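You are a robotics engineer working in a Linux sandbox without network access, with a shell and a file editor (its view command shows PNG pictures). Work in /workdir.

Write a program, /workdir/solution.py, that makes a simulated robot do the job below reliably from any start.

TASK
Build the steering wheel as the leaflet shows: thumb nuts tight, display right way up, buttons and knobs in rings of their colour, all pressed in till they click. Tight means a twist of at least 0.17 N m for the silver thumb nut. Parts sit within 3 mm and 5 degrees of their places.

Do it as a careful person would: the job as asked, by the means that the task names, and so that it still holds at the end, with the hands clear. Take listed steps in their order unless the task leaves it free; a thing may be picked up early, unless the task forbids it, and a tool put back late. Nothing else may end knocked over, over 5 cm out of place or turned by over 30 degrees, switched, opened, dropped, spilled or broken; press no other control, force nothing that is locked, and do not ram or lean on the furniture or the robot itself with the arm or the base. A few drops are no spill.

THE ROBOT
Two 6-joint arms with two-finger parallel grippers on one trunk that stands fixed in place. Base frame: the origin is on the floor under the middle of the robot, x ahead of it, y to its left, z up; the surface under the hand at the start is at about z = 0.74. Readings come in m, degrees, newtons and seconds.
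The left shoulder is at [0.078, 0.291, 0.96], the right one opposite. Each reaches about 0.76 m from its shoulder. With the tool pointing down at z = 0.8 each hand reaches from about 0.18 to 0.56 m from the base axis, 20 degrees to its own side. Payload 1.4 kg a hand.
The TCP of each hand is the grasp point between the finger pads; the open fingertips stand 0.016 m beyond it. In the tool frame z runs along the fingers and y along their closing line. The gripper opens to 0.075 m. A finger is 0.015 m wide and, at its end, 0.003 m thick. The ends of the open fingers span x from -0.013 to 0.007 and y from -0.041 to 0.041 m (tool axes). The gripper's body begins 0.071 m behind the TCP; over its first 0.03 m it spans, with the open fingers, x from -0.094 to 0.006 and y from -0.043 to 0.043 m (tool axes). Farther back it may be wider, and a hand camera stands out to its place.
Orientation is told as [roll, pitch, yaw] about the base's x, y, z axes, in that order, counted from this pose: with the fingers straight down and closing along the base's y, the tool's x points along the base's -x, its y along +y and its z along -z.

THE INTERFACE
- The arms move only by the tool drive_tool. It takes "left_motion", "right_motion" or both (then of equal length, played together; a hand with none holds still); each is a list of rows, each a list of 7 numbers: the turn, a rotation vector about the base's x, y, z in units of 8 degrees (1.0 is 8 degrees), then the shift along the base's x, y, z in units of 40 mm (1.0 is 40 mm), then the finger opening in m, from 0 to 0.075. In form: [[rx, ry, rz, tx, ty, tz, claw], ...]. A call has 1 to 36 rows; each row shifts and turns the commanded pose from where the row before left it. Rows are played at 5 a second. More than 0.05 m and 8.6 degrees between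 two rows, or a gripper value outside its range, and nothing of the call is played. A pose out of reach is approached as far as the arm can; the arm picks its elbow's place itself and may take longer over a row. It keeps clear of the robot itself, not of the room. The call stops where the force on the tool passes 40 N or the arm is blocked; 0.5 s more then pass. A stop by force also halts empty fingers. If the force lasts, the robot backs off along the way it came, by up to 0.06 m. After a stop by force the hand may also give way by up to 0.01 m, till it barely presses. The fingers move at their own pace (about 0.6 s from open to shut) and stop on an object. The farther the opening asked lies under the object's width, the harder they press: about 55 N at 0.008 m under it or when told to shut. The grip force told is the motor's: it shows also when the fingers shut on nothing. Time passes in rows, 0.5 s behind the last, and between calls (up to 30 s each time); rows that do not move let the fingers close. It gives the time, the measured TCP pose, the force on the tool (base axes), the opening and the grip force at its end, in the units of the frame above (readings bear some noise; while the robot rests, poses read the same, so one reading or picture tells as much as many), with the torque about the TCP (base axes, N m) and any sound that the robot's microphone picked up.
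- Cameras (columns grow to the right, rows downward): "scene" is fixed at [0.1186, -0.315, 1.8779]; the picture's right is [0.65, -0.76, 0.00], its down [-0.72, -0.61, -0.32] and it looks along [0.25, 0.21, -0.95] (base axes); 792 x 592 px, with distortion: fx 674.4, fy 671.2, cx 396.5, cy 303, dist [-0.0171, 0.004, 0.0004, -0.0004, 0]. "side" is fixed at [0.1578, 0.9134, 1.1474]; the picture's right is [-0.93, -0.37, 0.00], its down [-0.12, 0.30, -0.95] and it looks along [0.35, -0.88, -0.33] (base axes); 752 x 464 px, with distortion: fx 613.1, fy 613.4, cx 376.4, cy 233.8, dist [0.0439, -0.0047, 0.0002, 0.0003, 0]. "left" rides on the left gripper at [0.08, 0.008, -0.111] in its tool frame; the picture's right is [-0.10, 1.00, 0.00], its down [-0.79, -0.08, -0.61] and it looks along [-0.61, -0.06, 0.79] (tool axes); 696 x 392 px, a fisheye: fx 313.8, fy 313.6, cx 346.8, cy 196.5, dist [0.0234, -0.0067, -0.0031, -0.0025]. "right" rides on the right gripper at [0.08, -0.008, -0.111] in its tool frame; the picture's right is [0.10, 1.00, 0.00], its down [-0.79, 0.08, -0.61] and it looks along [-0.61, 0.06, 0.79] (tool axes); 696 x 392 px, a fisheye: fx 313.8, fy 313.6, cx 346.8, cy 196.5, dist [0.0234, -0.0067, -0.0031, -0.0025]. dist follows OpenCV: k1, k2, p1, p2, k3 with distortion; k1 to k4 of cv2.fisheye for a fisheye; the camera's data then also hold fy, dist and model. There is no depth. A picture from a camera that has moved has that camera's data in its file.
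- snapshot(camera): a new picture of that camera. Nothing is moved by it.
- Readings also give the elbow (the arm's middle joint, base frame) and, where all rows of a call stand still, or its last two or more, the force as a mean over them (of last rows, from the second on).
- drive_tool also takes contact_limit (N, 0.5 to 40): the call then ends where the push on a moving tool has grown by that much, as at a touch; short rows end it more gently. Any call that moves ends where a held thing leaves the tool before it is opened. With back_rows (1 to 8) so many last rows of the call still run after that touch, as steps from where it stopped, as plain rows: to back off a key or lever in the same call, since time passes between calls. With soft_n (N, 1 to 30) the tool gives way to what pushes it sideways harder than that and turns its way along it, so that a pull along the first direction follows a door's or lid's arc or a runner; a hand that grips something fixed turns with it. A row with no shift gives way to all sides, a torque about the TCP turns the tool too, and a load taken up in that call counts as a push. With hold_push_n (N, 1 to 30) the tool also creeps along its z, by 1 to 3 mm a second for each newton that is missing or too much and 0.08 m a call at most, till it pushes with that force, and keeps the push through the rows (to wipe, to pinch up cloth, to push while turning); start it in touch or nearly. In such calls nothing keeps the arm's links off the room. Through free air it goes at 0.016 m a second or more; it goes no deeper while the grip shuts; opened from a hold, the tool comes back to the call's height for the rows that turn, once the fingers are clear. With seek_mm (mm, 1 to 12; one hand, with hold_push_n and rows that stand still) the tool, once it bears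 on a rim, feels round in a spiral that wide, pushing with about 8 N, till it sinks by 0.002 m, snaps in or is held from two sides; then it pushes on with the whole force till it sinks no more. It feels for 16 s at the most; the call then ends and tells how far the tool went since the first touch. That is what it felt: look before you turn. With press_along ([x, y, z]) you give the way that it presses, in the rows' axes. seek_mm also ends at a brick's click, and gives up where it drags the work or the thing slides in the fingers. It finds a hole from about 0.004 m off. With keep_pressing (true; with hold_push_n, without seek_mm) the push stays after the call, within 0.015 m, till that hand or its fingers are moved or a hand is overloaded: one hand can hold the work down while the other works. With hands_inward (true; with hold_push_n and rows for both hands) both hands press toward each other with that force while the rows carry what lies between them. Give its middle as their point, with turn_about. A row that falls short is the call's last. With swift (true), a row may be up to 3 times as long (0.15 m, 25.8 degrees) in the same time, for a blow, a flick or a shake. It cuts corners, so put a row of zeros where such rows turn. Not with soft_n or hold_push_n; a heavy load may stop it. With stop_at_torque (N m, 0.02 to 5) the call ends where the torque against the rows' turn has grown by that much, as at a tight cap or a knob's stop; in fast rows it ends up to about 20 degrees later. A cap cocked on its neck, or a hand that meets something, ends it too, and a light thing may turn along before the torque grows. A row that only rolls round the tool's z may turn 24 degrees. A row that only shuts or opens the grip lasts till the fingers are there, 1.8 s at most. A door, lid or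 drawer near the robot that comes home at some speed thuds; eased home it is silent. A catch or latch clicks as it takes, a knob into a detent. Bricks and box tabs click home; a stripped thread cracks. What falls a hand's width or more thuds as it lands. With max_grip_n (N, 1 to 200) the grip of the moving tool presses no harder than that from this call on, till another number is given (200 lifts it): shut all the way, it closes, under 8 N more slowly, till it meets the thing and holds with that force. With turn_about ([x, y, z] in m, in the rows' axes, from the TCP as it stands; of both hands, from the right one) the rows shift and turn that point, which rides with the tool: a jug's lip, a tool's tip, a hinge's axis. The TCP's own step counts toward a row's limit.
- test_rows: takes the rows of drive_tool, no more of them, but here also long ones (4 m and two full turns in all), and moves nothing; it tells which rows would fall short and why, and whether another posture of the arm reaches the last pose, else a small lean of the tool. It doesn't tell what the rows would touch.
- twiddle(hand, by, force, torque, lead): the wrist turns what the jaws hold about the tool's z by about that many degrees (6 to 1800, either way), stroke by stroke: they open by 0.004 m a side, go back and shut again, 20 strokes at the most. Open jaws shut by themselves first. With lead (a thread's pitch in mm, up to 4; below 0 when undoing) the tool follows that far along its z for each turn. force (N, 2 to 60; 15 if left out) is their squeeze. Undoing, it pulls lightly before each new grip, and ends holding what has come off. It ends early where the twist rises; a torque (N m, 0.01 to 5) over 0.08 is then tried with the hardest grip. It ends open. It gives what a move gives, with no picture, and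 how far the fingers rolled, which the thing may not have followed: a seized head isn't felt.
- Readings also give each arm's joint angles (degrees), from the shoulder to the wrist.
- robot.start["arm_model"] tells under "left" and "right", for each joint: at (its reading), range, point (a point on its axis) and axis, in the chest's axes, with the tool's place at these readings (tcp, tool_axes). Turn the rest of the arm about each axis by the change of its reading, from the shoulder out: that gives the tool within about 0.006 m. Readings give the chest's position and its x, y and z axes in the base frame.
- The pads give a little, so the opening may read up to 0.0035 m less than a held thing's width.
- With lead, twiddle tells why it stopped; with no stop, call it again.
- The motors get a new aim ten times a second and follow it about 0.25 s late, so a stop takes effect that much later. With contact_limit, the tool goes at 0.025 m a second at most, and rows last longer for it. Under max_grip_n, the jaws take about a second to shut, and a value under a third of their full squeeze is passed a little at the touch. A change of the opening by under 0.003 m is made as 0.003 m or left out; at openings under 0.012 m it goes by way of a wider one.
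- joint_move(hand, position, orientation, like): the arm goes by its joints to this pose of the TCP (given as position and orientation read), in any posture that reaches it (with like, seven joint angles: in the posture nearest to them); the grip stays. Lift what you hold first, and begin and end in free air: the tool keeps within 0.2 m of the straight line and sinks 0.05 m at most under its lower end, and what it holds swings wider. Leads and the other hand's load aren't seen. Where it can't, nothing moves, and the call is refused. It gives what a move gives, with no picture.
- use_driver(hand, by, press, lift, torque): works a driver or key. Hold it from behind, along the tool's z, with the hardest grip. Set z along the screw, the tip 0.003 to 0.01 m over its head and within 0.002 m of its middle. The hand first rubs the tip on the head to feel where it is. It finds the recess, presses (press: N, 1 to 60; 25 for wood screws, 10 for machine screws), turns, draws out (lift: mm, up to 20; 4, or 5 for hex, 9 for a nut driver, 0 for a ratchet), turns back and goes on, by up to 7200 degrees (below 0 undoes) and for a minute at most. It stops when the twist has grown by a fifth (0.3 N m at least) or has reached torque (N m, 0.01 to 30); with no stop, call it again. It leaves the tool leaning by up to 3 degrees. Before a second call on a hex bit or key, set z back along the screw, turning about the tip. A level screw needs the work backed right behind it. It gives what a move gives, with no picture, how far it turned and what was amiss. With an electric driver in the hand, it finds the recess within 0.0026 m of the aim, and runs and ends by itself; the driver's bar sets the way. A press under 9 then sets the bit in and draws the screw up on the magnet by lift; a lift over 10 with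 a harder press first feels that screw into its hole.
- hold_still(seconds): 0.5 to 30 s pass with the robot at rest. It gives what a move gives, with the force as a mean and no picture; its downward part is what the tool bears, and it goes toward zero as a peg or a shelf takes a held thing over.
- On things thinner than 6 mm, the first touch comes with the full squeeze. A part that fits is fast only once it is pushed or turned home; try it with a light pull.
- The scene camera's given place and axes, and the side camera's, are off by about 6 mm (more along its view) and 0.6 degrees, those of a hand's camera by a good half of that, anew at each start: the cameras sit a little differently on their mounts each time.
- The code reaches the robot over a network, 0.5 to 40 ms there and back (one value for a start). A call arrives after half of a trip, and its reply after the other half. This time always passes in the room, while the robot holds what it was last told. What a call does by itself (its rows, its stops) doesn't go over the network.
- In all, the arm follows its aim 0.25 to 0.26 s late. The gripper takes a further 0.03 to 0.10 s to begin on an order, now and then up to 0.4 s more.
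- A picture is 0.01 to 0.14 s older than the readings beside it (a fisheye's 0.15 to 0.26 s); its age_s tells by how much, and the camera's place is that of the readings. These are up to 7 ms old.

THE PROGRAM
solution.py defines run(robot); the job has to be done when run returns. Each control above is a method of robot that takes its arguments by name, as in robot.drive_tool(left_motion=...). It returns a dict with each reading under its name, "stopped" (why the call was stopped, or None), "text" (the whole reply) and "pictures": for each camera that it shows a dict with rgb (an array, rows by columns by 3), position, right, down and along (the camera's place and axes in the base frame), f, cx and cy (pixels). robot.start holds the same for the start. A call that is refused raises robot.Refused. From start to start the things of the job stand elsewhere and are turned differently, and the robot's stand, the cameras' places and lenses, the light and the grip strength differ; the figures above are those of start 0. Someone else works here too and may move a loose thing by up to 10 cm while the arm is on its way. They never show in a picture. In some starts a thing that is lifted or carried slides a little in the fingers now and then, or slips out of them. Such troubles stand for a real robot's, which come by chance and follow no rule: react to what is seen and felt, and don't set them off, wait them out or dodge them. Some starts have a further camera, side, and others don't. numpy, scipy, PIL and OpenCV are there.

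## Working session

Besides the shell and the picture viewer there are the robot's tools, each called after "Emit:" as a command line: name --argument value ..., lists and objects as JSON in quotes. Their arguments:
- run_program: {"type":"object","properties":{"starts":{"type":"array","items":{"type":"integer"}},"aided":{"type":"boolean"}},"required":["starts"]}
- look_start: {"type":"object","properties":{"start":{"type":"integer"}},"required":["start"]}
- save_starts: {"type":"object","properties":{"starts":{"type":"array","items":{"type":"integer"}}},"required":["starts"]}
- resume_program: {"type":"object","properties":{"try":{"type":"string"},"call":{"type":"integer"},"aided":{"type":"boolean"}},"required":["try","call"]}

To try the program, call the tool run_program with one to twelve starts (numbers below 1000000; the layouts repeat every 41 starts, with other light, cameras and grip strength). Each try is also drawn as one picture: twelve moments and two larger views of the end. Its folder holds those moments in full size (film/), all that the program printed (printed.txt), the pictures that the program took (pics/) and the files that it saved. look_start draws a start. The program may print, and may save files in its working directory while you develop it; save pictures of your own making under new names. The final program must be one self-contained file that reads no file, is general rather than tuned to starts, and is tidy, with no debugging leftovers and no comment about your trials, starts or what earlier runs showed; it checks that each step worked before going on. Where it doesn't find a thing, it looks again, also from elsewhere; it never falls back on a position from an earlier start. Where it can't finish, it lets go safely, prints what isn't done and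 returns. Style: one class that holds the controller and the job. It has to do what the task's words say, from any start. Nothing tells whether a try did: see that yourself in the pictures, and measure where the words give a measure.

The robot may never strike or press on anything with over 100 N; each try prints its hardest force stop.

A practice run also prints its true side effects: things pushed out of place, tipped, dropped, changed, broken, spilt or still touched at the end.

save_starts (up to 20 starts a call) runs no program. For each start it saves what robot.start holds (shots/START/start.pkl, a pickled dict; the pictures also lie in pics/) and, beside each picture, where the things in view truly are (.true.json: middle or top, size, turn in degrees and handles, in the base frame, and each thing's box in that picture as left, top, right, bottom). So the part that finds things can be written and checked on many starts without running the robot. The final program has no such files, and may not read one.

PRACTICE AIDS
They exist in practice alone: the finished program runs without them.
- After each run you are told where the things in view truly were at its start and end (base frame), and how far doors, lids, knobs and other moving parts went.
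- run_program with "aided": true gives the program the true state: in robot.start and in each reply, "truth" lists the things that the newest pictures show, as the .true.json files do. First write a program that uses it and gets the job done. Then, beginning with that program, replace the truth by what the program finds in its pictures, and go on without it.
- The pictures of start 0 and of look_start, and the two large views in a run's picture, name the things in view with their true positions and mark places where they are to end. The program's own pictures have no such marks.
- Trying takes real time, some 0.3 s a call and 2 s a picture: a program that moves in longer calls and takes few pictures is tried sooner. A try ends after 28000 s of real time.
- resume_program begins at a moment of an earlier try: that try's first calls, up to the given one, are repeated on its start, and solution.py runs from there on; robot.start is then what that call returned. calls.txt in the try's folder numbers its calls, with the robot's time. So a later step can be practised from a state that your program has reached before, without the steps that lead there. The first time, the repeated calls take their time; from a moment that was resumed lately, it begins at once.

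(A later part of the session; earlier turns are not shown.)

```bash
cd /workdir; cat src/p7_core.py
```

```text
# ---------------------------------------------------------------- the controller and the job

PLAY, PLAY_MEMORY, BACKLASH = math.radians(0.35), math.radians(60), math.radians(0.12)
DETOUR, LONGEST_DRAW = 0.7, 0.036
TOUR = ((-51, 0.27, -40), (-45, 0.36, 0), (-35, 0.58, 0), (0, 0.55, 0), (30, 0.4, 0), (-8, 0.38, 0), (10, 0.19, 70))  # angle, reach, yaw
OFFSETS, STAND = np.diag(np.radians([0.5, 0.5, 0.5, 4, 1.7, 2]) ** 2), spread_of(2.5, 2.5, 2.5, 0, 0, 0)
FIT_NOISE = spread_of(0.25, 0.25, 0.25, 0.12, 0.12, 0.12)
SLIDE = spread_of(4, 0.7, 4, 2, 9, 3)


def lever(point, origin):
    """Turns a step about origin into the same step about point."""
    matrix = np.eye(6)
    matrix[:3, 3:] = np.cross(np.eye(3), point - origin).T
    return matrix


def upright(T):
    U, _, V = np.linalg.svd(T[:3, :3])
    return pose(T[:3, 3], U @ V)


def eased(length):
    """The shares of a way of this length after each row; no row goes farther than 1, and the first and last go less."""
    count = 1
    while True:
        speeds = np.minimum(np.minimum(np.arange(1, count + 1) / 2.0, np.arange(count, 0, -1) / 4.0), 1.0)
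        if speeds.sum() >= length:
            return np.cumsum(speeds) / speeds.sum()
        count += 1


def row_length(step):
    return max(np.linalg.norm(step[:3]) / 0.04, math.degrees(np.linalg.norm(step[3:])) / 8, 1e-6)


def count_near(places, point):
    return sum(np.linalg.norm(place - point) < 0.035 for place in places)


class Trouble(Exception):
    """A step did not come off."""


class WheelBuilder:
    """Keeps one Kalman filter over the arms' errors, the cameras' mounts and the things' poses, and does the job."""

    def __init__(self, robot):
        self.robot, self.reading = robot, robot.start
        self.fixtures, self.parts = make_fixtures(), make_parts()
        self.things = {item["name"]: item for item in self.fixtures + self.parts}
        self.known, self.seated, self.done, self.efforts, self.blocks = set(), {}, [], [], []
        self.parked, self.calibrated, self.brought, self.clicked = set(), set(), set(), set()
        self.overturned, self.misfits, self.lost, self.drawn = set(), set(), set(), {}
        self.bare = np.zeros(GRID.shape[:2], bool)
        self.failed_holds, self.tried_places = ({name: [] for name in self.things} for _ in range(2))
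        self.false_places, self.empty_places = [], []
        self.patience, self.unseated = dict.fromkeys(self.things, 20), dict.fromkeys(self.things, 0)
        self.held, self.random = None, np.random.default_rng(0)
        self.opening = {hand: min(max(self.reading[hand + "_grip_width"], 0.0), WIDE_OPEN) for hand in HANDS}
        self.value, self.carrier, self.slot, self.spread = {}, {}, {}, np.zeros((0, 0))
        self.told_mount, self.angles, self.aim = {}, {}, {}
        for hand in HANDS:
            told = told_tool(self.reading, hand)
            self.angles[hand], self.aim[hand] = arm_angles(hand, told), told
            self.told_mount[hand] = inverse(told) @ upright(told_camera(self.reading["pictures"][hand]))
            self.believe(hand + " offset", np.radians([0, 0, 0.6, 0, 0, 0]), OFFSETS)
            self.believe(hand + " stand", np.r_[-1.5 * MM * UP, 0, 0, 0], STAND)
            self.believe(hand + " play", np.zeros(6), np.eye(6) * PLAY ** 2)
            self.believe(hand + " camera", self.told_mount[hand], spread_of(3.5, 2.5, 4, 0.3, 0.3, 0.3), hand)
            self.believe(hand + " fingers", np.eye(4), spread_of(0.1, 0.1, 0.1, 0.05, 0.05, 0.05), hand)

    # ------------------------------------------------------------ what is believed

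    def believe(self, name, value, spread, carrier=None, anchor=None):
        """Starts afresh on six unknowns: joint errors, or a pose in the room or in the carrier's tool frame.
        A pose with an anchor is known against that one."""
        if name not in self.slot:
            self.slot[name] = slice(len(self.spread), len(self.spread) + 6)
            self.spread = np.pad(self.spread, (0, 6))
        rows = self.sensitivity(anchor, value[:3, 3]) if anchor else np.zeros((6, len(self.spread)))
        slot, shared = self.slot[name], rows @ self.spread
        self.spread[slot, :], self.spread[:, slot] = shared, shared.T
        self.spread[slot, slot] = shared @ rows.T + spread
        self.value[name], self.carrier[name] = value, carrier

    def loosen(self, name, spread):
        self.spread[self.slot[name], self.slot[name]] += spread

    def joint_error(self, hand):
        return self.value[hand + " offset"] + self.value[hand + " play"]

    def stand(self, hand):
        """How far an arm is shifted: its joints' offsets turn the tool, but leave it in place amid its reach."""
        read, true = arm_pose(hand, MIDDLE_ANGLES + np.outer((0, 1), self.value[hand + " offset"]))[0][:, :3, 3]
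        return self.value[hand + " stand"][:3] + read - true

    def true_arm(self, hand, angles):
        return arm_pose(hand, angles + self.joint_error(hand), self.stand(hand))

    def read_angles(self, hand, poses):
        """What the joints read when the tool truly is at these poses."""
        return arm_angles(hand, poses, self.stand(hand)) - self.joint_error(hand)

    def tool(self, hand):
        return self.true_arm(hand, self.angles[hand])[0]

    def base(self):
        """The thing that the seats are measured from."""
        return "wheel plate" if "wheel plate" in self.seated else "jig"

    def seat_of(self, part):
        return self.value[self.base()] @ inverse(self.things[self.base()].get("seat", np.eye(4))) @ part["seat"]

    def where(self, name):
        if name in self.seated:
            return self.seat_of(self.things[name])
        carrier = self.carrier[name]
        return self.value[name] if carrier is None else self.tool(carrier) @ self.value[name]

    def resting(self, part):
        """Where a part is, also a loose nut that only looks the right way up; a round part that lies is taken to have its x downward."""
        T = self.where(part["name"]) @ (NUT_OVERTURNED if part["name"] in self.overturned - self.misfits else np.eye(4))
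        return T @ spin("z", heading(-T[2, :2]) * lies(part, T))

    def centre(self, item):
        return carry(self.where(item["name"]), middle_of(item))

    def nearer_hand(self, item):
        return min(HANDS, key=lambda hand: np.linalg.norm(self.centre(item) - shoulder_of(hand)))

    def sensitivity(self, name, point):
        """How all the unknowns move a point that rides on this pose."""
        rows, carrier = np.zeros((6, len(self.spread))), self.carrier[name]
        frame = np.eye(3)
        if carrier is not None:
            tool, axes = self.true_arm(carrier, self.angles[carrier])
            middle, middle_axes = self.true_arm(carrier, MIDDLE_ANGLES)
            rows[:, self.slot[carrier + " offset"]] = rows[:, self.slot[carrier + " play"]] = joint_effects(axes, point)
            rows[:3, self.slot[carrier + " offset"]] -= joint_effects(middle_axes, middle[:3, 3])[:3]
            rows[:3, self.slot[carrier + " stand"]] = np.eye(3, 6)
            frame = tool[:3, :3]
        rows[:, self.slot[name]] = lever(point, self.where(name)[:3, 3]) @ np.kron(np.eye(2), frame)
        return rows

    def take_reading(self, reply):
        self.reading, heard = reply, str(reply.get("heard"))
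        for hand in HANDS:
            self.follow(hand, told_tool(reply, hand))
        if "pop" in heard:
            self.clicked -= self.under_the_fingers()
        elif "snap" in heard or "click" in heard:
            self.clicked |= self.under_the_fingers()

    def under_the_fingers(self):
        """The part that a sound came from: a snap is one going home, and a pop one coming loose again."""
        pads = np.array([carry(self.tool(hand), PAD) for hand in HANDS])
        gaps = {part["name"]: np.linalg.norm(carry(self.seat_of(part), corners_of(part["shape"]))[:, None] - pads, axis=2).min()
                for part in self.parts if part["kind"] in CLICKING and part["name"] in self.brought}
        return {name for name, gap in gaps.items() if gap == min(gaps.values()) < 0.04}

    def follow(self, hand, told):
        """The arm is now read at this pose; the farther it went, the less is known of the play in its joints."""
        angles = arm_angles(hand, told)
        moved = np.maximum(abs(angles - self.angles[hand]) - math.radians(0.1), 0.0)
        kept, slot = math.exp(-np.linalg.norm(moved) / PLAY_MEMORY), self.slot[hand + " play"]
        self.value[hand + " play"] = self.value[hand + " play"] * kept
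        self.spread[slot, :] *= kept
        self.spread[:, slot] *= kept
        self.loosen(hand + " play", np.diag((1 - kept ** 2) * PLAY ** 2 + np.minimum(moved, BACKLASH) ** 2))
        self.angles[hand] = angles

    # ------------------------------------------------------------ measuring in pictures

    def settle(self, seconds):
        self.take_reading(self.robot.hold_still(seconds=seconds))

    def snap(self, camera):
        if camera in HANDS and self.angles[camera][2] < math.radians(-35):
            self.settle(0.7)
        picture = self.robot.snapshot(camera=camera)["pictures"][camera]
        if camera in HANDS:
            self.follow(camera, upright(told_camera(picture)) @ inverse(self.told_mount[camera]))
        elif camera + " camera" not in self.value:
            self.believe(camera + " camera", upright(told_camera(picture)), spread_of(7, 7, 10, 0.6, 0.6, 0.6))
        return {**make_view(picture, self.where(camera + " camera"), self.own_solids(camera)), "name": camera}

    def own_solids(self, camera):
        """The parts of the robot that may stand in a camera's way."""
        solids = list(SHELF)
        for hand in HANDS:
            tool, axes = self.true_arm(hand, self.angles[hand])
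            solids += moved_shape(tool, gripper_solids(self.reading[hand + "_grip_width"]))
            if hand != camera:
                solids += link_solids(axes) + moved_shape(tool, [prism(rectangle(-94, 103, -45, 45), -190, -90)])
        return solids

    def things_screens(self, but=None):
        return [planes for name in sorted(self.known - {but}) for planes in screens_of(self.things[name]["shape"], self.where(name))]

    def screens(self, view, but=None):
        """The planes of the solids that may hide a thing from a view's camera."""
        own = [] if but == view["name"] + " fingers" else self.own_solids(view["name"])
        return [body["planes"] for body in own] + self.things_screens(but)

    def relation(self, view, name):
        """How the unknowns move a thing against a view's camera, and the covariance of that."""
        point = self.where(name)[:3, 3]
        rows = self.sensitivity(name, point) - self.sensitivity(view["name"] + " camera", point)
        return rows, rows @ self.spread @ rows.T + spread_of(0.05, 0.05, 0.05, 0.02, 0.02, 0.02)

    def measure(self, view, name, shape=None, tries=0):
        """Fits a thing's edges to a view within what is known of it, beginning there and at so many random poses around."""
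        T, view["camera"] = self.where(name), self.where(view["name"] + " camera")
        (rows, doubt), screens = self.relation(view, name), self.screens(view, name)
        distance = np.linalg.norm(T[:3, 3] - view["camera"][:3, 3])
        reach = int(np.clip(2.5 * math.sqrt(np.trace(doubt[:3, :3])) * view["picture"]["f"] / distance, 5, 26))
        starts = [nudge(T, step) for step in [np.zeros(6), *self.random.multivariate_normal(np.zeros(6), doubt, tries)]]
        fits = [fit_shape(view, shape or shape_at(self.things[name], T), T, doubt, screens, reach, start) for start in starts]
        most = max(fit["count"] for fit in fits)
        for fit in fits:
            step, whole = step_between(T, fit["pose"]), min(fit["count"] / (0.85 * most), 1.0) if fit["count"] >= 20 else 0.0
            fit.update(rows=rows, doubt=doubt, step=step, merit=fit["share"] * whole - 0.004 * step @ np.linalg.solve(doubt, step))
        return max(fits, key=lambda fit: fit["merit"])

    def accept(self, fit):
        """Lets a fit correct all that is believed."""
        rows, doubt, information = fit["rows"], fit["doubt"], fit["information"]
        tempered = np.linalg.solve(np.eye(6) + information @ FIT_NOISE, information)
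        surprise = np.linalg.solve(np.eye(6) + information @ FIT_NOISE, (inverse(doubt) + information) @ fit["step"])
        damping, gain = inverse(np.eye(6) + tempered @ doubt), self.spread @ rows.T
        change = gain @ damping @ surprise
        self.spread = self.spread - gain @ damping @ tempered @ gain.T
        self.spread = (self.spread + self.spread.T) / 2
        for name, slot in self.slot.items():
            value = self.value[name]
            self.value[name] = value + change[slot] if value.ndim == 1 else nudge(value, change[slot])

    def observe(self, view, name, slack=np.zeros((6, 6)), least=0.45, shape=None):
        """Measures a thing, which may have moved by the slack. If enough of it shows, believes the result and gives its merit."""
        fit = self.measure(view, name, shape)
        if fit["merit"] < 0.85 and fit["count"]:
            self.loosen(name, slack)
            wider = self.measure(view, name, shape, 12)
            small = name in self.things and is_round(self.things[name]) and self.carrier[name]
            if wider["merit"] > (max(fit["merit"] + 0.2, 0.82) if small else max(fit["merit"] + 0.08, least)):
                fit = wider
            else:
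                self.loosen(name, -slack)
        if fit["merit"] <= least:
            return 0.0
        self.accept(fit)
        return fit["merit"]

    def see(self, hand, name):
        """Measures a thing with a hand's camera; if it does not show, once more when the arm has come to rest."""
        if self.observe(self.snap(hand), name):
            return True
        self.settle(1.0)
        self.loosen(hand + " play", np.eye(6) * PLAY ** 2)
        return self.observe(self.snap(hand), name, least=0.6) > 0

    # ------------------------------------------------------------ finding things

    def tops(self, part):
        """The level tops that a part may lie on: those of loose plates only if it has gone astray."""
        names = [name for name in sorted(self.known - {part["name"]})
                 if name in self.seated or "seat" not in self.things[name] or part["name"] in self.lost]
        return [(self.where(name), self.things[name]["top"]) for name in names if "top" in self.things[name] and self.where(name)[2, 2] > 0.99]

    def decoys(self, look):
        """Solids on which something else looks like this: the leaflet's pictures, and rings like a nut or an overturned button."""
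        shapes = {"leaflet": self.things["leaflet"]["shape"], "wheel plate": RING_DISCS * look.get("like_a_ring", False)}
        return [planes for name in sorted(self.known & set(shapes)) for planes in screens_of(shapes[name], self.where(name))]

    def boards(self):
        return [item for item in self.fixtures if "sockets" in item and item["name"] in self.known]

    def sockets(self, item):
        """Where a part may stand in holes: on a board, or at its seat once it has been brought there."""
        places = [self.where(board["name"]) @ T for board in self.boards() for kind, T in board["sockets"] if kind == item.get("kind")]
        return places + ([self.seat_of(item) @ shift(z=item["proud"] / 2)] if item["name"] in self.brought else [])

    def candidates(self, view, item, near=None):
        """The poses that a thing may have in a view, each with a score for its colours and its edges."""
        view["camera"] = self.where(view["name"] + " camera")
        screens, found = self.screens(view, item["name"]), []
        tops = self.tops(item) if "seat" in item else ()
        for look, sockets in [(item, self.sockets(item))] + ([(item["second look"], ())] if "second look" in item else []):
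            for option in sightings(view, look, tops, sockets, near, self.decoys(look)):
                rivals = sum(other["rest"] == option["rest"] and other["item"] is look for other in found)
                if (len(found) < 10 or rivals < 3) and not is_hidden(option, screens):
                    found.append(with_edges(option, screens, 10 if near else 6))
        found.sort(key=lambda option: -option["score"])
        if item["name"] in self.lost and not is_round(item) and found and found[0]["share"] < 0.75:
            starts = found[:4] + [{**found[0], "pose": self.where(item["name"])}] * bool(near)
            found += [with_edges(leaning(option, self.random), screens, 10 if near else 6) for option in starts]
        return found

    def discount(self, sighting):
        """Below 1 where the fingers have failed before, unless the thing shows plainly, and for a part that has proved not to sit."""
        name, centre = sighting["item"]["name"], centre_of(sighting)
        holds = [hold[:3, 3] for _, hold in self.failed_holds[name]]
        failures = 0.7 ** count_near(self.false_places, centre) * 0.8 ** count_near(holds, centre)
        unseated = min(self.unseated[name], 2) * (sighting["rest"] == IN_SOCKET)
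        return failures ** np.clip((0.95 - sighting["score"]) / 0.3, 0.15, 1.0) * 0.75 ** unseated

    def credit(self, sighting, overview):
        """A sighting's score, less if it is partly covered or not to be trusted, or if the view from above speaks against it."""
        view, item = sighting["view"], sighting["item"]
        shown = seen_at(view, view["open"], carry(sighting["pose"], item["halo"])).mean() if "core" in item else 1.0
        credit = sighting["score"] * (0.4 + 0.6 * shown) * self.discount(sighting)
        credit *= 0.7 ** count_near(self.empty_places, centre_of(sighting))
        if item["name"] in self.lost and view is not overview:
            points, colour, _ = item["paint"][0]
            points, near = carry(sighting["pose"], points), cv2.dilate(colours_of(overview)[colour], np.ones((9, 9)))
            covered = np.any([hidden(overview["camera"][:3, 3], points, planes, 2 * MM) for planes in self.things_screens()], axis=0)
            credit *= 1 - 0.6 * (seen_at(overview, overview["open"] * (1 - near), points) * ~covered).mean()
        return credit

    def spot(self, view, overview, items, earlier):
        """Looks for these things in a view, the large ones first, and believes the best of these sightings and the earlier ones."""
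        self.known -= {item["name"] for item in items}
        chosen = {}
        for _, group in itertools.groupby(items, lambda item: (item.get("kind") is None, item.get("kind") == "plate")):
            options, taken = [], []
            for item in group:
                kept = [{**earlier[item["name"]], "pose": self.where(item["name"])}] if item["name"] in earlier else []
                if not kept or kept[0]["credit"] < item["clear"]:
                    options += [{**option, "credit": self.credit(option, overview)} for option in self.candidates(view, item) if option["score"] > 0.4]
                options += kept
            for option in sorted(options, key=lambda option: -option["credit"]):
                name, apart = option["item"]["name"], all(np.linalg.norm(centre_of(option) - place) > 0.028 for place in taken)
                if name not in chosen and apart and not is_hidden(option, self.things_screens()):
                    if option["view"] is view:
                        self.note(view, option)
                    self.known.add(name)
                    chosen[name] = option
                    taken.append(centre_of(option))
        return chosen

    def forget(self, part, place):
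        """The part is not at this place, where it was seen."""
        self.known.discard(part["name"])
        self.lost.add(part["name"])
        self.empty_places.append(place)

    def note(self, view, sighting):
        name, leans = sighting["item"]["name"], sighting["rest"] == LEANING
        tilt = 9 if leans or lies(sighting["item"], sighting["pose"]) else 0.2
        if sighting["item"].get("kind") == "nut" and name in self.value and sighting["pose"][:3, 2] @ self.where(name)[:3, 2] < -0.7:
            self.overturned ^= {name}
        self.believe(name, sighting["pose"], spread_of(25, 25, 8 if leans else 0.4, tilt, tilt, 9))
        self.known.add(name)
        rows, doubt = self.relation(view, name)
        firm = sighting["information"] + inverse(spread_of(3, 3, 3, 30, 30, 30))
        self.accept({"rows": rows, "doubt": doubt, "information": firm, "step": np.zeros(6)})

    def look_at(self, hand, target, yaw=0.0, pitch=10.0, distance=0.2):
        """A view of a point from the hand's camera, taken as nearly from this way and distance as the arm can."""
        yaws, pitches, distances = combinations(range(-120, 121, 15), range(-20, 61, 10), distance * np.array([1, 1.2, 1.5, 2]))
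        leans = tool_pose((0, 0, 0), heading(target - shoulder_of(hand)) + yaws, pitches)
        cameras = leans @ self.value[hand + " camera"]
        poses = pose(target - unit(cameras[:, :3, 2] - 0.25 * cameras[:, :3, 1]) * distances[:, None] - cameras[:, :3, 3]) @ leans
        ease = self.ease(hand, shift(z=-0.02) @ poses, WIDE_OPEN, self.obstacles())
        eyes, solids = (poses @ self.value[hand + " camera"])[:, :3, 3], self.things_screens()
        covered = sum(hidden(target, eyes, planes, margin) for planes in solids for margin in (0.0, 0.02))
        covered += 3 * is_behind_shelf(eyes, target)
        cost = 3.0 * covered + ((yaws - yaw) / 40) ** 2 + ((pitches - pitch) / 35) ** 2 + ((distances - distance) / 0.08) ** 2
        cost += 100 * np.maximum(0.5 - ease, 0)
        self.opening[hand] = WIDE_OPEN
        if ease[cost.argmin()] > 0:
            self.travel(hand, poses[cost.argmin()])
        return self.snap(hand)

    def take_turn(self, hand):
        """Makes room for this hand and, the first time, learns its errors from several views of the work."""
        self.park(other(hand))
        if hand not in self.calibrated and "jig" in self.known:
            middle = (0, -0.025, 0.03) if self.base() == "jig" else (0, 0, 0.085)
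            for yaw, pitch, distance in ((0, 0, 0.3), (45, 20, 0.24), (80, -10, 0.28), (0, 35, 0.22), (-45, 20, 0.24), (-80, -10, 0.26)):
                view = self.look_at(hand, carry(self.where("jig"), middle), yaw, pitch, distance)
                self.observe(view, hand + " fingers", least=0.3, shape=finger_edges(self.reading[hand + "_grip_width"]))
                if self.observe(view, self.base()):
                    self.calibrated.add(hand)

    def distrust(self, hand):
        """Has this hand learn its errors anew."""
        self.calibrated.discard(hand)
        self.loosen(hand + " offset", 0.2 * OFFSETS)
        self.loosen(hand + " stand", STAND)

    def views_of_the_bench(self):
        """Views that show the whole bench between them: from above with the arms aside, then under the wheel and all round."""
        for hand in HANDS:
            self.park(hand)
        yield self.snap("scene")
        for hand, ahead in itertools.product(HANDS, (0.065, -0.02) * ("wheel plate" in self.seated)):
            self.take_turn(hand)
            yield self.look_at(hand, carry(self.where("jig"), (-0.1 * side_of(hand), ahead, 0)), -70 * side_of(hand), 25, 0.22)
        for hand, (angle, reach, yaw) in itertools.product(HANDS, TOUR):
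            self.take_turn(hand)
            target = shoulder_of(hand) * (1, 1, 0) + carry(spin("z", angle * side_of(hand)), (reach, 0, TABLE))
            yield self.look_at(hand, target, yaw * side_of(hand), 0, 0.33)
            if angle == 0:
                yield self.snap("scene")

    def search(self, items):
        """Looks all over the bench until each of these things has shown clearly."""
        self.known -= {item["name"] for item in items}
        best, overview = {}, None
        for view in self.views_of_the_bench():
            overview = view if view["name"] == "scene" else overview
            best = self.spot(view, overview, items, best)
            if view is overview:
                bench = (seen_at(view, colours_of(view)["bench"], GRID) > 0.5).astype(np.uint8)
                self.bare |= cv2.morphologyEx(bench, cv2.MORPH_CLOSE, np.ones((25, 25))) > 0
            if all(item["name"] in best and best[item["name"]]["credit"] >= item["clear"] for item in items):
                return

    def riders(self, board):
        """The names of the parts on a board."""
        top = [(self.where(board["name"]), board["top"])]
        loose = self.known - {*self.seated, *(item["name"] for item in self.fixtures)}
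        return [name for name in sorted(loose) if top_under(self.where(name)[:3, 3], top)[0] > TABLE]

    def take_along(self, names, move):
        for name in names:
            self.value[name] = move @ self.value[name]

    def keep_track(self, view, item):
        """Measures a thing that parts stand in; a loose board that does not show where it was may have been moved, and they with it."""
        if not self.observe(view, item["name"], least=0.6) and "sockets" in item:
            T, riders = self.where(item["name"]), self.riders(item)
            options = [option for option in self.candidates(view, item, (T[:3, 3], 0.1)) if option["pose"][:3, 0] @ T[:3, 0] > 0.5]
            best = max(options, key=lambda option: option["score"], default=None)
            if best and min(best["score"], best["share"]) > 0.6:
                self.note(view, best)
                self.take_along(riders, self.where(item["name"]) @ inverse(T))

    def inspect(self, hand, part):
        """Looks closely at a part until two views agree on it, and at what is around it."""
        name, target = part["name"], self.centre(part)
        distance = 0.19 + np.linalg.norm(corners_of(part["shape"]), axis=1).max()
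        polls = [[{"pose": self.where(name), "score": 0.15}]]
        self.known.discard(name)

        def votes(option):
            return [max((other["score"] for other in poll if alike(part, other["pose"], option["pose"])), default=0.0) for poll in polls]

        for yaw in (40, -40, 0, 80):
            view = self.look_at(hand, target, yaw, 10, distance)
            for item in self.boards() + [self.things[self.base()]]:
                if np.linalg.norm(self.centre(item) - target) < 0.2:
                    self.keep_track(view, item)
            polls.append([{**option, "score": option["score"] * self.discount(option)} for option in self.candidates(view, part, (target, 0.13))
                          if option["share"] >= 0.45 * (part["kind"] in CLICKING)])
            best = max(polls[-1], key=lambda option: sum(votes(option)) + option["score"] / 10, default={"score": 0.0})
            if best["score"] > 0.4:
                if not (name in self.known and alike(part, best["pose"], self.where(name)) and self.observe(view, name)):
                    self.note(view, best)
                target = self.centre(part)
                rival = max((sum(votes(option)) for option in polls[-1] if option["rest"] != best["rest"]
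                             and not alike(part, option["pose"], best["pose"])), default=0.0)
                if sum(vote > 0.4 for vote in votes(best)) > 1 and (name not in self.lost or rival < sum(votes(best)) - 0.25):
                    break
        if name not in self.known:
            self.forget(part, target)
            raise Trouble(f"the {name} is not where it was")
        if (self.failed_holds[name] or name in self.lost) and not is_round(part):
            self.observe(view, name, spread_of(3, 3, 4, 12, 12, 5), least=0.7)
        for item in self.parts:
            if item["name"] in self.known - {name, *self.seated} and np.linalg.norm(self.centre(item) - target) < 0.07:
                self.observe(view, item["name"], least=0.6)
```

```bash
cd /workdir; cat src/p8_job.py
```

```text
    # ------------------------------------------------------------ moving

    def angles_for(self, hand, T):
        """The joint readings for a true pose; rather than stretch the elbow straight, the tool leans a little."""
        outward = spin("z", heading(T[:3, 3] - shoulder_of(hand)))
        leans = pose(carry(T, PAD)) @ outward @ spin("y", -np.arange(0, 12, 0.2)) @ outward.T @ pose(-carry(T, PAD))
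        angles = self.read_angles(hand, leans @ T)
        return angles[np.argmax(np.minimum(angles[:, 2], LOWEST_ANGLES[2] + 0.02))]

    def told_for(self, hand, T):
        return arm_pose(hand, self.angles_for(hand, T))[0]

    def drive(self, hand, path, trust=0.0, **options):
        """Plays a row for each of these read poses. Trust says how far the reading at the end tells where the arm rests."""
        steps = np.array([step_between(A, B) for A, B in zip([self.aim[hand], *path], path)])
        rows = np.column_stack([np.degrees(steps[:, 3:]) / 8, steps[:, :3] / 0.04, np.full(len(path), self.opening[hand])])
        self.parked.discard(hand)
        for first in range(0, len(rows), 36):
            self.take_reading(self.robot.drive_tool(**{hand + "_motion": rows[first:first + 36].tolist()}, **options))
            if self.reading["stopped"] or any("out of reach" in key for key in self.reading):
                trust = 1.0
                break
        self.aim[hand] = nudge(path[-1], trust * step_between(path[-1], told_tool(self.reading, hand)))
        if self.held and self.held["hand"] == hand and self.reading[hand + "_grip_width"] < 0.55 * self.held["width"]:
            name = self.held["part"]["name"]
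            self.let_go(self.where(name))
            self.known.discard(name)
            self.lost.add(name)
            raise Trouble(f"the {name} slipped out of the fingers")
        if self.reading[hand + "_joint angles"][3] < STRAIGHT_ELBOW:
            self.bend_elbow(hand)
            raise Trouble("the elbow was pushed straight")
        return self.reading

    def bend_elbow(self, hand):
        """Lifts a stretched arm and bends it by way of its joints, for rows cannot take it through that posture."""
        T = told_tool(self.reading, hand)
        position = T[:3, 3] - 0.06 * unit((T[:3, 3] - shoulder_of(hand)) * (1, 1, 0)) + 0.06 * UP
        orientation = Rotation.from_matrix((T @ TOOL_DOWN)[:3, :3]).as_euler("xyz", degrees=True)
        self.take_reading(self.robot.joint_move(hand=hand, position=position.tolist(), orientation=orientation.tolist(),
                                                like=list(self.robot.start[hand + "_joint angles"])))
        self.aim[hand] = told_tool(self.reading, hand)

    def glide(self, hand, T, pace=0.12, trust=0.7, **options):
        """Goes straight to a true pose; pace is the share of a full row that each row may take."""
        step = step_between(self.aim[hand], self.told_for(hand, T))
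        path = [nudge(self.aim[hand], share * step) for share in eased(row_length(step) / pace)]
        return self.drive(hand, path + path[-1:], trust, **options)

    def sink(self, hand, T, pace=0.12):
        """Glides down to a true pose, but no farther than to a firm touch."""
        return self.glide(hand, T, pace, contact_limit=15)

    def obstacles(self, but=()):
        boxes = list(self.blocks)
        for name in sorted(self.known - set(but)):
            if self.carrier[name] is None:
                boxes += boxes_of(self.things[name]["shape"], self.where(name))
        return boxes

    def spikes(self):
        return carry(self.where("jig"), self.things["jig"]["spikes"]) if "jig" in self.known else np.zeros((1, 3))

    def gap_to_robot(self, hand, poses, points):
        """How far these points on the tool stay off the robot, truly and as its readings have it."""
        told = arm_pose(hand, self.read_angles(hand, poses))[0]
        return np.minimum(clearance(poses, points, ROBOT_BOXES, 0.03), clearance(told, points, ROBOT_BOXES, 0.03))

    def travel(self, hand, T):
        """Goes to a true pose by way of the joints, rising and swinging out as far as it takes to clear everything."""
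        points = np.concatenate(gripper_points(self.opening[hand]))
        if self.held and self.held["hand"] == hand:
            part = self.held["part"]
            points = np.concatenate([points, carry(self.value[part["name"]], corners_of(part["shape"])[::3])])
        boxes, ends = self.obstacles(), np.array([self.tool(hand), T])
        best, floor = None, ends[:, 2, 3].min()
        for height, bulge in itertools.product(np.arange(floor, max(floor + 0.01, 1.02), 0.02), (0.0, 0.06)):
            raised = [self.angles_for(hand, lifted(end, height)) for end in ends]
            halfway = self.true_arm(hand, np.mean(raised, 0))[0]
            halfway[:2, 3] += bulge * unit(halfway[:3, 3] - shoulder_of(hand))[:2]
            corners = np.array([self.angles[hand], raised[0], self.read_angles(hand, halfway), raised[1], self.angles_for(hand, T)])
            corners[1:] = np.clip(corners[1:], LOWEST_ANGLES + 0.02, HIGHEST_ANGLES - 0.02)
            legs = [np.linspace(a, b, int(np.degrees(abs(b - a)).max() / 3) + 2)[1:] for a, b in zip(corners, corners[1:])]
            crossing = self.true_arm(hand, np.concatenate([corners[1:2], *legs[1:3]]))[0]
            gap = min(clearance(crossing, points, boxes).min(), lowest(crossing, points).min() - TABLE,
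                      gap_to_spikes(crossing, self.opening[hand], self.spikes()).min(),
                      self.gap_to_robot(hand, crossing, points).min() * 3)
            if best is None or gap > best[0] + 1 * MM:
                best = gap, legs
            if gap > 0.025:
                break
        way = [self.aim[hand], *arm_pose(hand, np.concatenate(best[1]))[0]]
        steps = [step_between(A, B) for A, B in zip(way, way[1:])]
        ends = np.cumsum([row_length(step) for step in steps])
        places = np.interp(eased(ends[-1] / 0.9) * ends[-1], np.r_[0, ends], np.arange(len(way)))
        path = [nudge(way[index], (place - index) * steps[index])
                for place, index in zip(places, np.minimum(places.astype(int), len(steps) - 1))]
        if self.drive(hand, path + path[-1:], 0.4)["stopped"]:
            raise Trouble("the arm was stopped on its way")

    def grasp(self, hand, opening):
        self.opening[hand] = min(opening, WIDE_OPEN)
        return self.drive(hand, [self.aim[hand]])[hand + "_grip_width"]

    def park(self, hand):
        if hand not in self.parked:
            self.travel(hand, tool_pose((0.17, 0.56 * side_of(hand), 0.97), 70 * side_of(hand), 8))
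            self.parked.add(hand)

    def rise(self, hand, height, pace=0.4):
        self.glide(hand, shift(z=height) @ self.tool(hand), pace)

    def withdraw(self, hand):
        """Draws the fingers clear of what they were at; beside the robot's shelf they go on to above it."""
        self.glide(hand, pose(0.04 * way_out(self.tool(hand))) @ self.tool(hand), 0.4)
        x, _, z = self.tool(hand)[:3, 3]
        if x < SHELF_FRONT + 0.08 and z < SHELF_TOP:
            self.glide(hand, lifted(self.tool(hand), SHELF_TOP + 0.02), 0.4)

    def push(self, hand, force, rows=6, **options):
        """Presses straight down with this force."""
        return self.drive(hand, [self.aim[hand]] * rows, 1.0, hold_push_n=force, press_along=[0, 0, -1], **options)

    def touch_down(self, hand, distance):
        """Comes to rest gently on what lies about this far below."""
        floor, rows = self.tool(hand)[2, 3] - distance - 0.012, int(distance / 0.003) + 4
        for _ in range(10):
            height = self.tool(hand)[2, 3]
            self.push(hand, 3, rows)
            rows = 6
            if not floor < self.tool(hand)[2, 3] < height - 1.5 * MM:
                return

    def press(self, hand, name, most):
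        """Presses straight down on a part from a touch, ever harder until it clicks or up to this force, and eases off.
        The wrist is soft, so each joint is aimed beyond its place by as much as it gives under that force."""
        angles = arm_angles(hand, self.aim[hand])
        give = -GIVE * joint_effects(arm_pose(hand, angles)[1], carry(self.aim[hand], PAD))[2]
        for force in range(6, most + 1, 6):
            self.drive(hand, arm_pose(hand, angles + np.outer((force - 3, force, force), give))[0])
            if name in self.clicked or self.reading["stopped"]:
                break
        step = step_between(self.aim[hand], arm_pose(hand, angles + min(force, 7) * give)[0])
        self.drive(hand, [nudge(self.aim[hand], share * step) for share in eased(row_length(step) / 0.3)], 1.0)

    # ------------------------------------------------------------ planning

    def ease(self, hand, poses, openings, boxes, rise=0.035):
        """How easily the hand takes each of these poses and rises from it: 1 with room to spare, below 0 not at all."""
        room = np.minimum(*(joint_room(self.read_angles(hand, shift(z=z) @ poses)) for z in (0.0, rise)))
        result = np.minimum(room / 16, 1.0)
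        sizes = np.round(np.broadcast_to(openings, len(poses)) / 0.003)
        for size in np.unique(sizes[result > 0]):
            chosen = (result > 0) & (sizes == size)
            tools, (tips, shanks, body) = poses[chosen], gripper_points(size * 0.003)
            finger_gap = np.minimum.reduce([clearance(shift(z=3 * MM) @ tools, tips, boxes, 0.005), lowest(tools, tips) - TABLE + 3 * MM,
                                            clearance(tools, shanks, boxes, 0.005), lowest(tools, shanks) - TABLE + 1 * MM])
            body_gap = np.minimum.reduce([clearance(tools, body, boxes, 0.016), lowest(tools, body) - TABLE,
                                          gap_to_spikes(tools, size * 0.003, self.spikes()) - 3 * MM,
                                          self.gap_to_robot(hand, tools, np.concatenate([tips, shanks, body])) - 4 * MM])
            result[chosen] = np.minimum.reduce([result[chosen], finger_gap / 0.004, body_gap / 0.015])
        return result

    def is_blind(self, hand, poses):
        """Whether the hand's camera does not see these poses of the tool from a little over them."""
        return is_behind_shelf((poses @ self.value[hand + " camera"])[..., :3, 3] + 0.022 * UP, poses[..., :3, 3])

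    def costs(self, hand, places, ways, boxes, spare=SPARE, least=0.1, rise=0.035):
        """What it costs to hold a part at each place in each of these ways, with the fingers open by spare more."""
        poses = (places[:, None] @ ways["poses"]).reshape(-1, 4, 4)
        ease = self.ease(hand, poses, opening_for(poses, np.tile(ways["widths"], len(places)), spare), boxes, rise)
        cost = 1.5 * (1 - ease) ** 2 + 0.06 * abs(arm_angles(hand, poses)[:, 5]) + np.where(ease > least, 0.0, np.inf)
        cost += 0.5 * self.is_blind(hand, poses)
        return cost.reshape(len(places), len(ways["poses"]))

    def taking_costs(self, hand, part, places, ways, boxes):
        """The same for a part's own holds, which are made for a part that stands about level or for a round one that lies."""
        suits = np.where(ways["lying"], lies(part, places)[:, None], places[:, 2:3, 2] > (0.97 if "core" in part else 0.8))
        return np.where(suits, self.costs(hand, places, ways, boxes) + ways["fault"], np.inf)

    def seats(self, part):
        return self.seat_of(part) @ spin("z", part["turns"])

    def seating_costs(self, hand, part, ways, boxes, least=0.22):
        """What it costs to seat a part in each of its turns and each of these ways; a nearly stretched arm presses badly."""
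        seats, raised = self.seats(part), {**ways, "poses": shift(z=overhang(ways)) @ ways["poses"]}
        engages = (ways["poses"][:, 2, 2] < -0.22) & (overhang(ways) < part["depth"] - 1.5 * MM)
        costs = self.costs(hand, seats, raised, boxes, 0.008, least, min(part["depth"] + 0.007, 0.035))
        elbows = np.degrees(self.read_angles(hand, seats[:, None] @ ways["poses"])[..., 2])
        return np.where(engages, costs + 0.2 * np.clip((-36 - elbows) / 10, 0, 1), np.inf)

    def assembly(self, part):
        """Boxes around all that is built before a part's turn."""
        earlier = self.parts[:[item["name"] for item in self.parts].index(part["name"])]
        return [box for item in earlier if item["kind"] != part["kind"] or item["kind"] == "plate"
                for box in boxes_of(item["shape"], self.seat_of(item))]

    def free_places(self, part):
        """Poses on bare bench, among the other things and in reach, in which a part may be laid down.
        One that is too far over to be stood up is tipped so far that it falls the right way."""
        points, corners = GRID[::6, ::6].reshape(-1, 3), corners_of(part["shape"])
        size = np.linalg.norm(corners[:, :2], axis=1).max()
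        boxes = self.obstacles([part["name"]]) + self.assembly(self.parts[-1]) + ROBOT_BOXES
        room = cv2.distanceTransform(self.bare.astype(np.uint8), cv2.DIST_L2, 5)[::6, ::6].ravel() * GRID_STEP
        room = np.minimum(room, clearance(pose(points), np.zeros((1, 3)), boxes, 0.2))
        reach = np.min([abs(np.linalg.norm((points - shoulder_of(hand))[:, :2], axis=1) - 0.33) for hand in HANDS], axis=0)
        merit = np.where((room > 0.022 + 0.3 * size) & (reach < 0.25), np.minimum(room - size, 0.045) - reach / 10, -np.inf)
        rests = [part["rests"][index] for index in part["lay"]]
        uprightness = self.resting(part)[2, 2]
        if is_round(part) and uprightness < -0.5:
            rests.append(shift(z=2 * MM) @ rests[-1] @ spin("y", 13))
        elif is_long(part) and uprightness < 0.6:
            tipped = spin("x", np.array([52, -52, 90, -90])) if uprightness > -0.5 else spin("y", np.array([62, -62, 73, -73, 180]))
            rests += list(shift(z=6 * MM - lowest(tipped, corners)) @ tipped)
        rests = [spin("z", yaw) @ rest for rest in rests for yaw in ((0,) if is_round(part) and not lies(part, rest) else range(0, 360, 20))]
        places = []
        while len(places) < 24 * len(rests) and merit.max() > -np.inf:
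            point = points[merit.argmax()]
            places += [pose(point) @ rest for rest in rests]
            merit[np.linalg.norm(points - point, axis=1) < 0.055] = -np.inf
        places = np.array(places).reshape(-1, 4, 4)
        return places[clearance(places, np.concatenate([corners, corners / 2]), boxes) > 0.014]

    def stopovers(self, part, boxes):
        """Free places for a part, and what it costs to bring it from each to its seat, with one more stop at most."""
        places, ways, tables = self.free_places(part), part["holds"], []
        for hand in HANDS:
            seating, useful = self.seating_costs(hand, part, ways, boxes).min(0), ways["lying"].copy()
            for cost in (seating + ways["fault"], ways["fault"] + 0.3 * self.random.random(len(seating))):
                useful[np.argsort(cost)[:40]] = True
            tables.append((self.taking_costs(hand, part, places, some(ways, useful), boxes), seating[useful]))
        taking, seating = (np.concatenate(column, -1) for column in zip(*tables))
        onward = (taking + (taking + seating).min(1, keepdims=True)).min(0, initial=np.inf) + DETOUR
        return places, (taking + np.minimum(seating, onward)).min(1) + DETOUR

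    def plan(self, part, aside, favourite=None):
        """The hand and the hold to take a part with, for its seat or for a place from which it is easier to; None if there is none."""
        T, now = self.resting(part), self.obstacles([part["name"]])
        later, options = now + self.assembly(part) * aside, []

        def offer(hand, ways, costs, straight):
            costs = costs + 0.3 * (favourite == other(hand))
            for failed_hand, failed in self.failed_holds[part["name"]]:
                costs += 0.8 * (failed_hand == hand) * (np.linalg.norm((T @ ways["poses"] - failed) * (1, 1, 1, 30), axis=(1, 2)) < 0.7)
            if len(costs):
                options.append({**some(ways, costs.argmin()), "hand": hand, "cost": costs.min(), "straight": straight})

        def cheapest():
            return min(options, key=lambda option: option["cost"], default={"cost": np.inf})

        taking = {hand: self.taking_costs(hand, part, T[None], part["holds"], now)[0] for hand in HANDS}
        for hand in HANDS * (not aside):
            offer(hand, part["holds"], taking[hand] + self.seating_costs(hand, part, part["holds"], now).min(0), True)
        if cheapest()["cost"] > DETOUR + 0.4 and min(costs.min() for costs in taking.values()) < np.inf:
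            places, remaining = self.stopovers(part, later)
            for hand in HANDS:
                best = np.argsort(taking[hand])[:min(60, np.isfinite(taking[hand]).sum())]
                laying = self.costs(hand, places, some(part["holds"], best), later) + remaining[:, None]
                offer(hand, some(part["holds"], best), taking[hand][best] + laying.min(0, initial=np.inf), False)
        if cheapest()["cost"] > 2.2 and "core" in part:
            ways = rough_holds(part, T, top_under(T[:3, 3], self.tops(part))[0])
            for hand in HANDS:
                offer(hand, ways, self.costs(hand, T[None], ways, now)[0] + ways["fault"] + 2.0, False)
        return cheapest() if cheapest()["cost"] < np.inf else None

    def plan_load(self, aside):
        """Where to take the held part: a free place, or None for its seat."""
        hand, part = self.held["hand"], self.held["part"]
        way, boxes = self.load_way(), self.obstacles() + self.assembly(part) * aside
        straight = self.seating_costs(hand, part, way, boxes).min() if self.held["square"] and not aside else np.inf
        if straight < 1.0:
            return None
        places, remaining = self.stopovers(part, boxes)
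        laying = self.costs(hand, places, way, boxes)[:, 0] + np.minimum(remaining, 9.0 - 4 * places[:, 2, 2])
        falls = is_long(part) * (places[:, 2, 2] < 0.9)
        laying += 20 * falls * (0.05 - clearance(places, corners_of(part["shape"]), boxes))
        for tried in self.tried_places[part["name"]]:
            laying += 0.5 * (np.linalg.norm((places - tried) * (1, 1, 1, 10), axis=(1, 2)) < 0.7)
        if min(straight, laying.min(initial=np.inf)) == np.inf:
            raise Trouble(f"the {part['name']} is held askew")
        return None if straight < laying.min(initial=np.inf) else places[laying.argmin()]

    def plan_drag(self, part):
        """The hand, its first pose and its way for dragging a part, and where that part will end as it trails behind.
        The taller the part, the nearer its middle the fingers must bear, or it tips; a plate on its edge is meant to."""
        T, boxes, corners = self.resting(part), self.obstacles([part["name"]]), corners_of(part["shape"])
        top, long = np.r_[self.centre(part)[:2], carry(T, corners)[:, 2].max()], is_long(part)
        rim, drags, options = np.zeros((1, 3)), [], []
        if "top" in part and T[2, 2] > 0.9:
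            outline, height, _ = part["top"]
            rim = (carry(T, halo(outline, height, -8)) - top) * (1, 1, 0)
            rim *= (30 - height) * MM / max(abs(rim).max(), 0.03)
        for angle, length, share in itertools.product(range(0, 360, 15), (0.03, 0.05, 0.07), (1, -1 if long else 0.4)):
            move = carry(spin("z", angle), (length, 0, 0))
            lead = share * (unit(T[:3, 0] * (1, 1, 0)) * 0.028 if long else rim[np.argmax(rim @ move)])
            tail, path = top - lead, []
            for spot in np.linspace(top + lead, top + lead + move, 8):
                tail = spot - unit(spot - tail) * 2 * np.linalg.norm(lead)
                path.append(pose(spot) @ spin("z", long * (heading(spot - tail) - heading(lead))) @ pose(-top - lead) @ T)
            gaps = clearance(np.array(path), corners, boxes, 0.004)
            if gaps.min() >= gaps[0] and unit(lead) @ unit(move) > -0.4:
                for hand in HANDS:
                    out = (path[-1][:3, 3] - shoulder_of(hand)) * (1, 1, 0)
                    effort = abs(np.linalg.norm(out) - 0.35) + 0.07 * long * abs(unit(out) @ path[-1][:3, 1])
                    effort -= 0.3 * (part["kind"] == "plate") * abs(unit(move) @ T[:3, 2])
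                    drags.append((effort + 0.01 * self.random.random(), hand, top + lead, move, path[-1]))
        for effort, hand, spot, move, end in sorted(drags, key=lambda drag: drag[0])[:24]:
            cost, start = self.plan_stroke(hand, spot, move, boxes)
            options.append((cost + 30 * effort, hand, start, move, end))
        best = min(options, key=lambda option: option[0], default=[np.inf])
        if best[0] == np.inf:
            raise Trouble(f"no hand reaches the {part['name']}")
        return best[1:]

    def plan_stroke(self, hand, spot, move, boxes):
        """What it costs to move the shut fingertips this way from a spot, and the tool's pose there."""
        leans = touching(tool_pose((0, 0, 0), *combinations(range(0, 360, 15), range(-20, 51, 10), range(-70, 71, 10))))
        way = {"poses": leans, "widths": np.zeros(len(leans))}
        costs = self.costs(hand, pose(np.linspace(spot, spot + move, 3)), way, boxes, 0.0).max(0) + leans[:, 2, 2]
        return costs.min(), pose(spot) @ leans[costs.argmin()]

    def plan_draw(self, part):
        """For a long part that stands far off on a board: that board, and the hand, its first pose and its way for drawing both nearer.
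        The fingers hook over the part's far edge, as nearly behind the board's middle as they can."""
        hand = self.nearer_hand(part)
        outward = (self.centre(part) - shoulder_of(hand)) * (1, 1, 0)
        board = next((board for board in self.boards() if part["name"] in self.riders(board)), None)
        if board is None or not is_long(part) or np.linalg.norm(outward) < 0.61:
            return None
        T, around = self.where(board["name"]), self.obstacles([board["name"], *self.riders(board)])
        length = LONGEST_DRAW - np.linalg.norm(T[:3, 3] - self.drawn.get(board["name"], T[:3, 3]))
        moves, (outline, height, _) = spin("z", heading(outward) + np.array([0, 20, -20]))[:, :3, 0] * -length, board["top"]
        moves = moves[clearance(pose(moves) @ T, halo(outline, height / 2, 0), around) > 2 * MM]
        frame = pose(T[:3, 3]) @ spin("z", heading(outward))
        x, y, z = carry(inverse(frame) @ self.where(part["name"]), skin_of(part)).T
        lane = np.clip(0.0, *np.percentile(y, (22, 78)))
        spot = carry(frame, (x[abs(y - lane) < 4 * MM].max() + 0.01, lane, z.max()))
        for move in moves if length > 0.012 else ():
            cost, start = self.plan_stroke(hand, spot, move, self.obstacles([part["name"]]))
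            if cost < np.inf:
                return board, hand, start, move
        return None

    def load_way(self):
        return one_way(inverse(self.value[self.held["part"]["name"]]), self.held["width"])

    def is_hemmed_in(self, part):
        """Whether what is built before a part's turn would cover it or make it hard to take."""
        gone = [item["name"] for item in self.parts if item["kind"] != part["kind"] or item["kind"] == "plate"] + [part["name"]]
        now, built, T = self.obstacles(gone), self.assembly(part), self.resting(part)
        rough = rough_holds(part, T, top_under(T[:3, 3], self.tops(part))[0]) if "core" in part else some(part["holds"], [])

        def easiest(boxes):
            return min(np.r_[self.taking_costs(hand, part, T[None], part["holds"], boxes)[0],
                             self.costs(hand, T[None], rough, boxes)[0] + rough["fault"] + DETOUR].min() for hand in HANDS)

        return clearance(T[None], corners_of(part["shape"]), built)[0] < 0.002 or easiest(now + built) >= max(easiest(now) + 0.3, 1.0)
```

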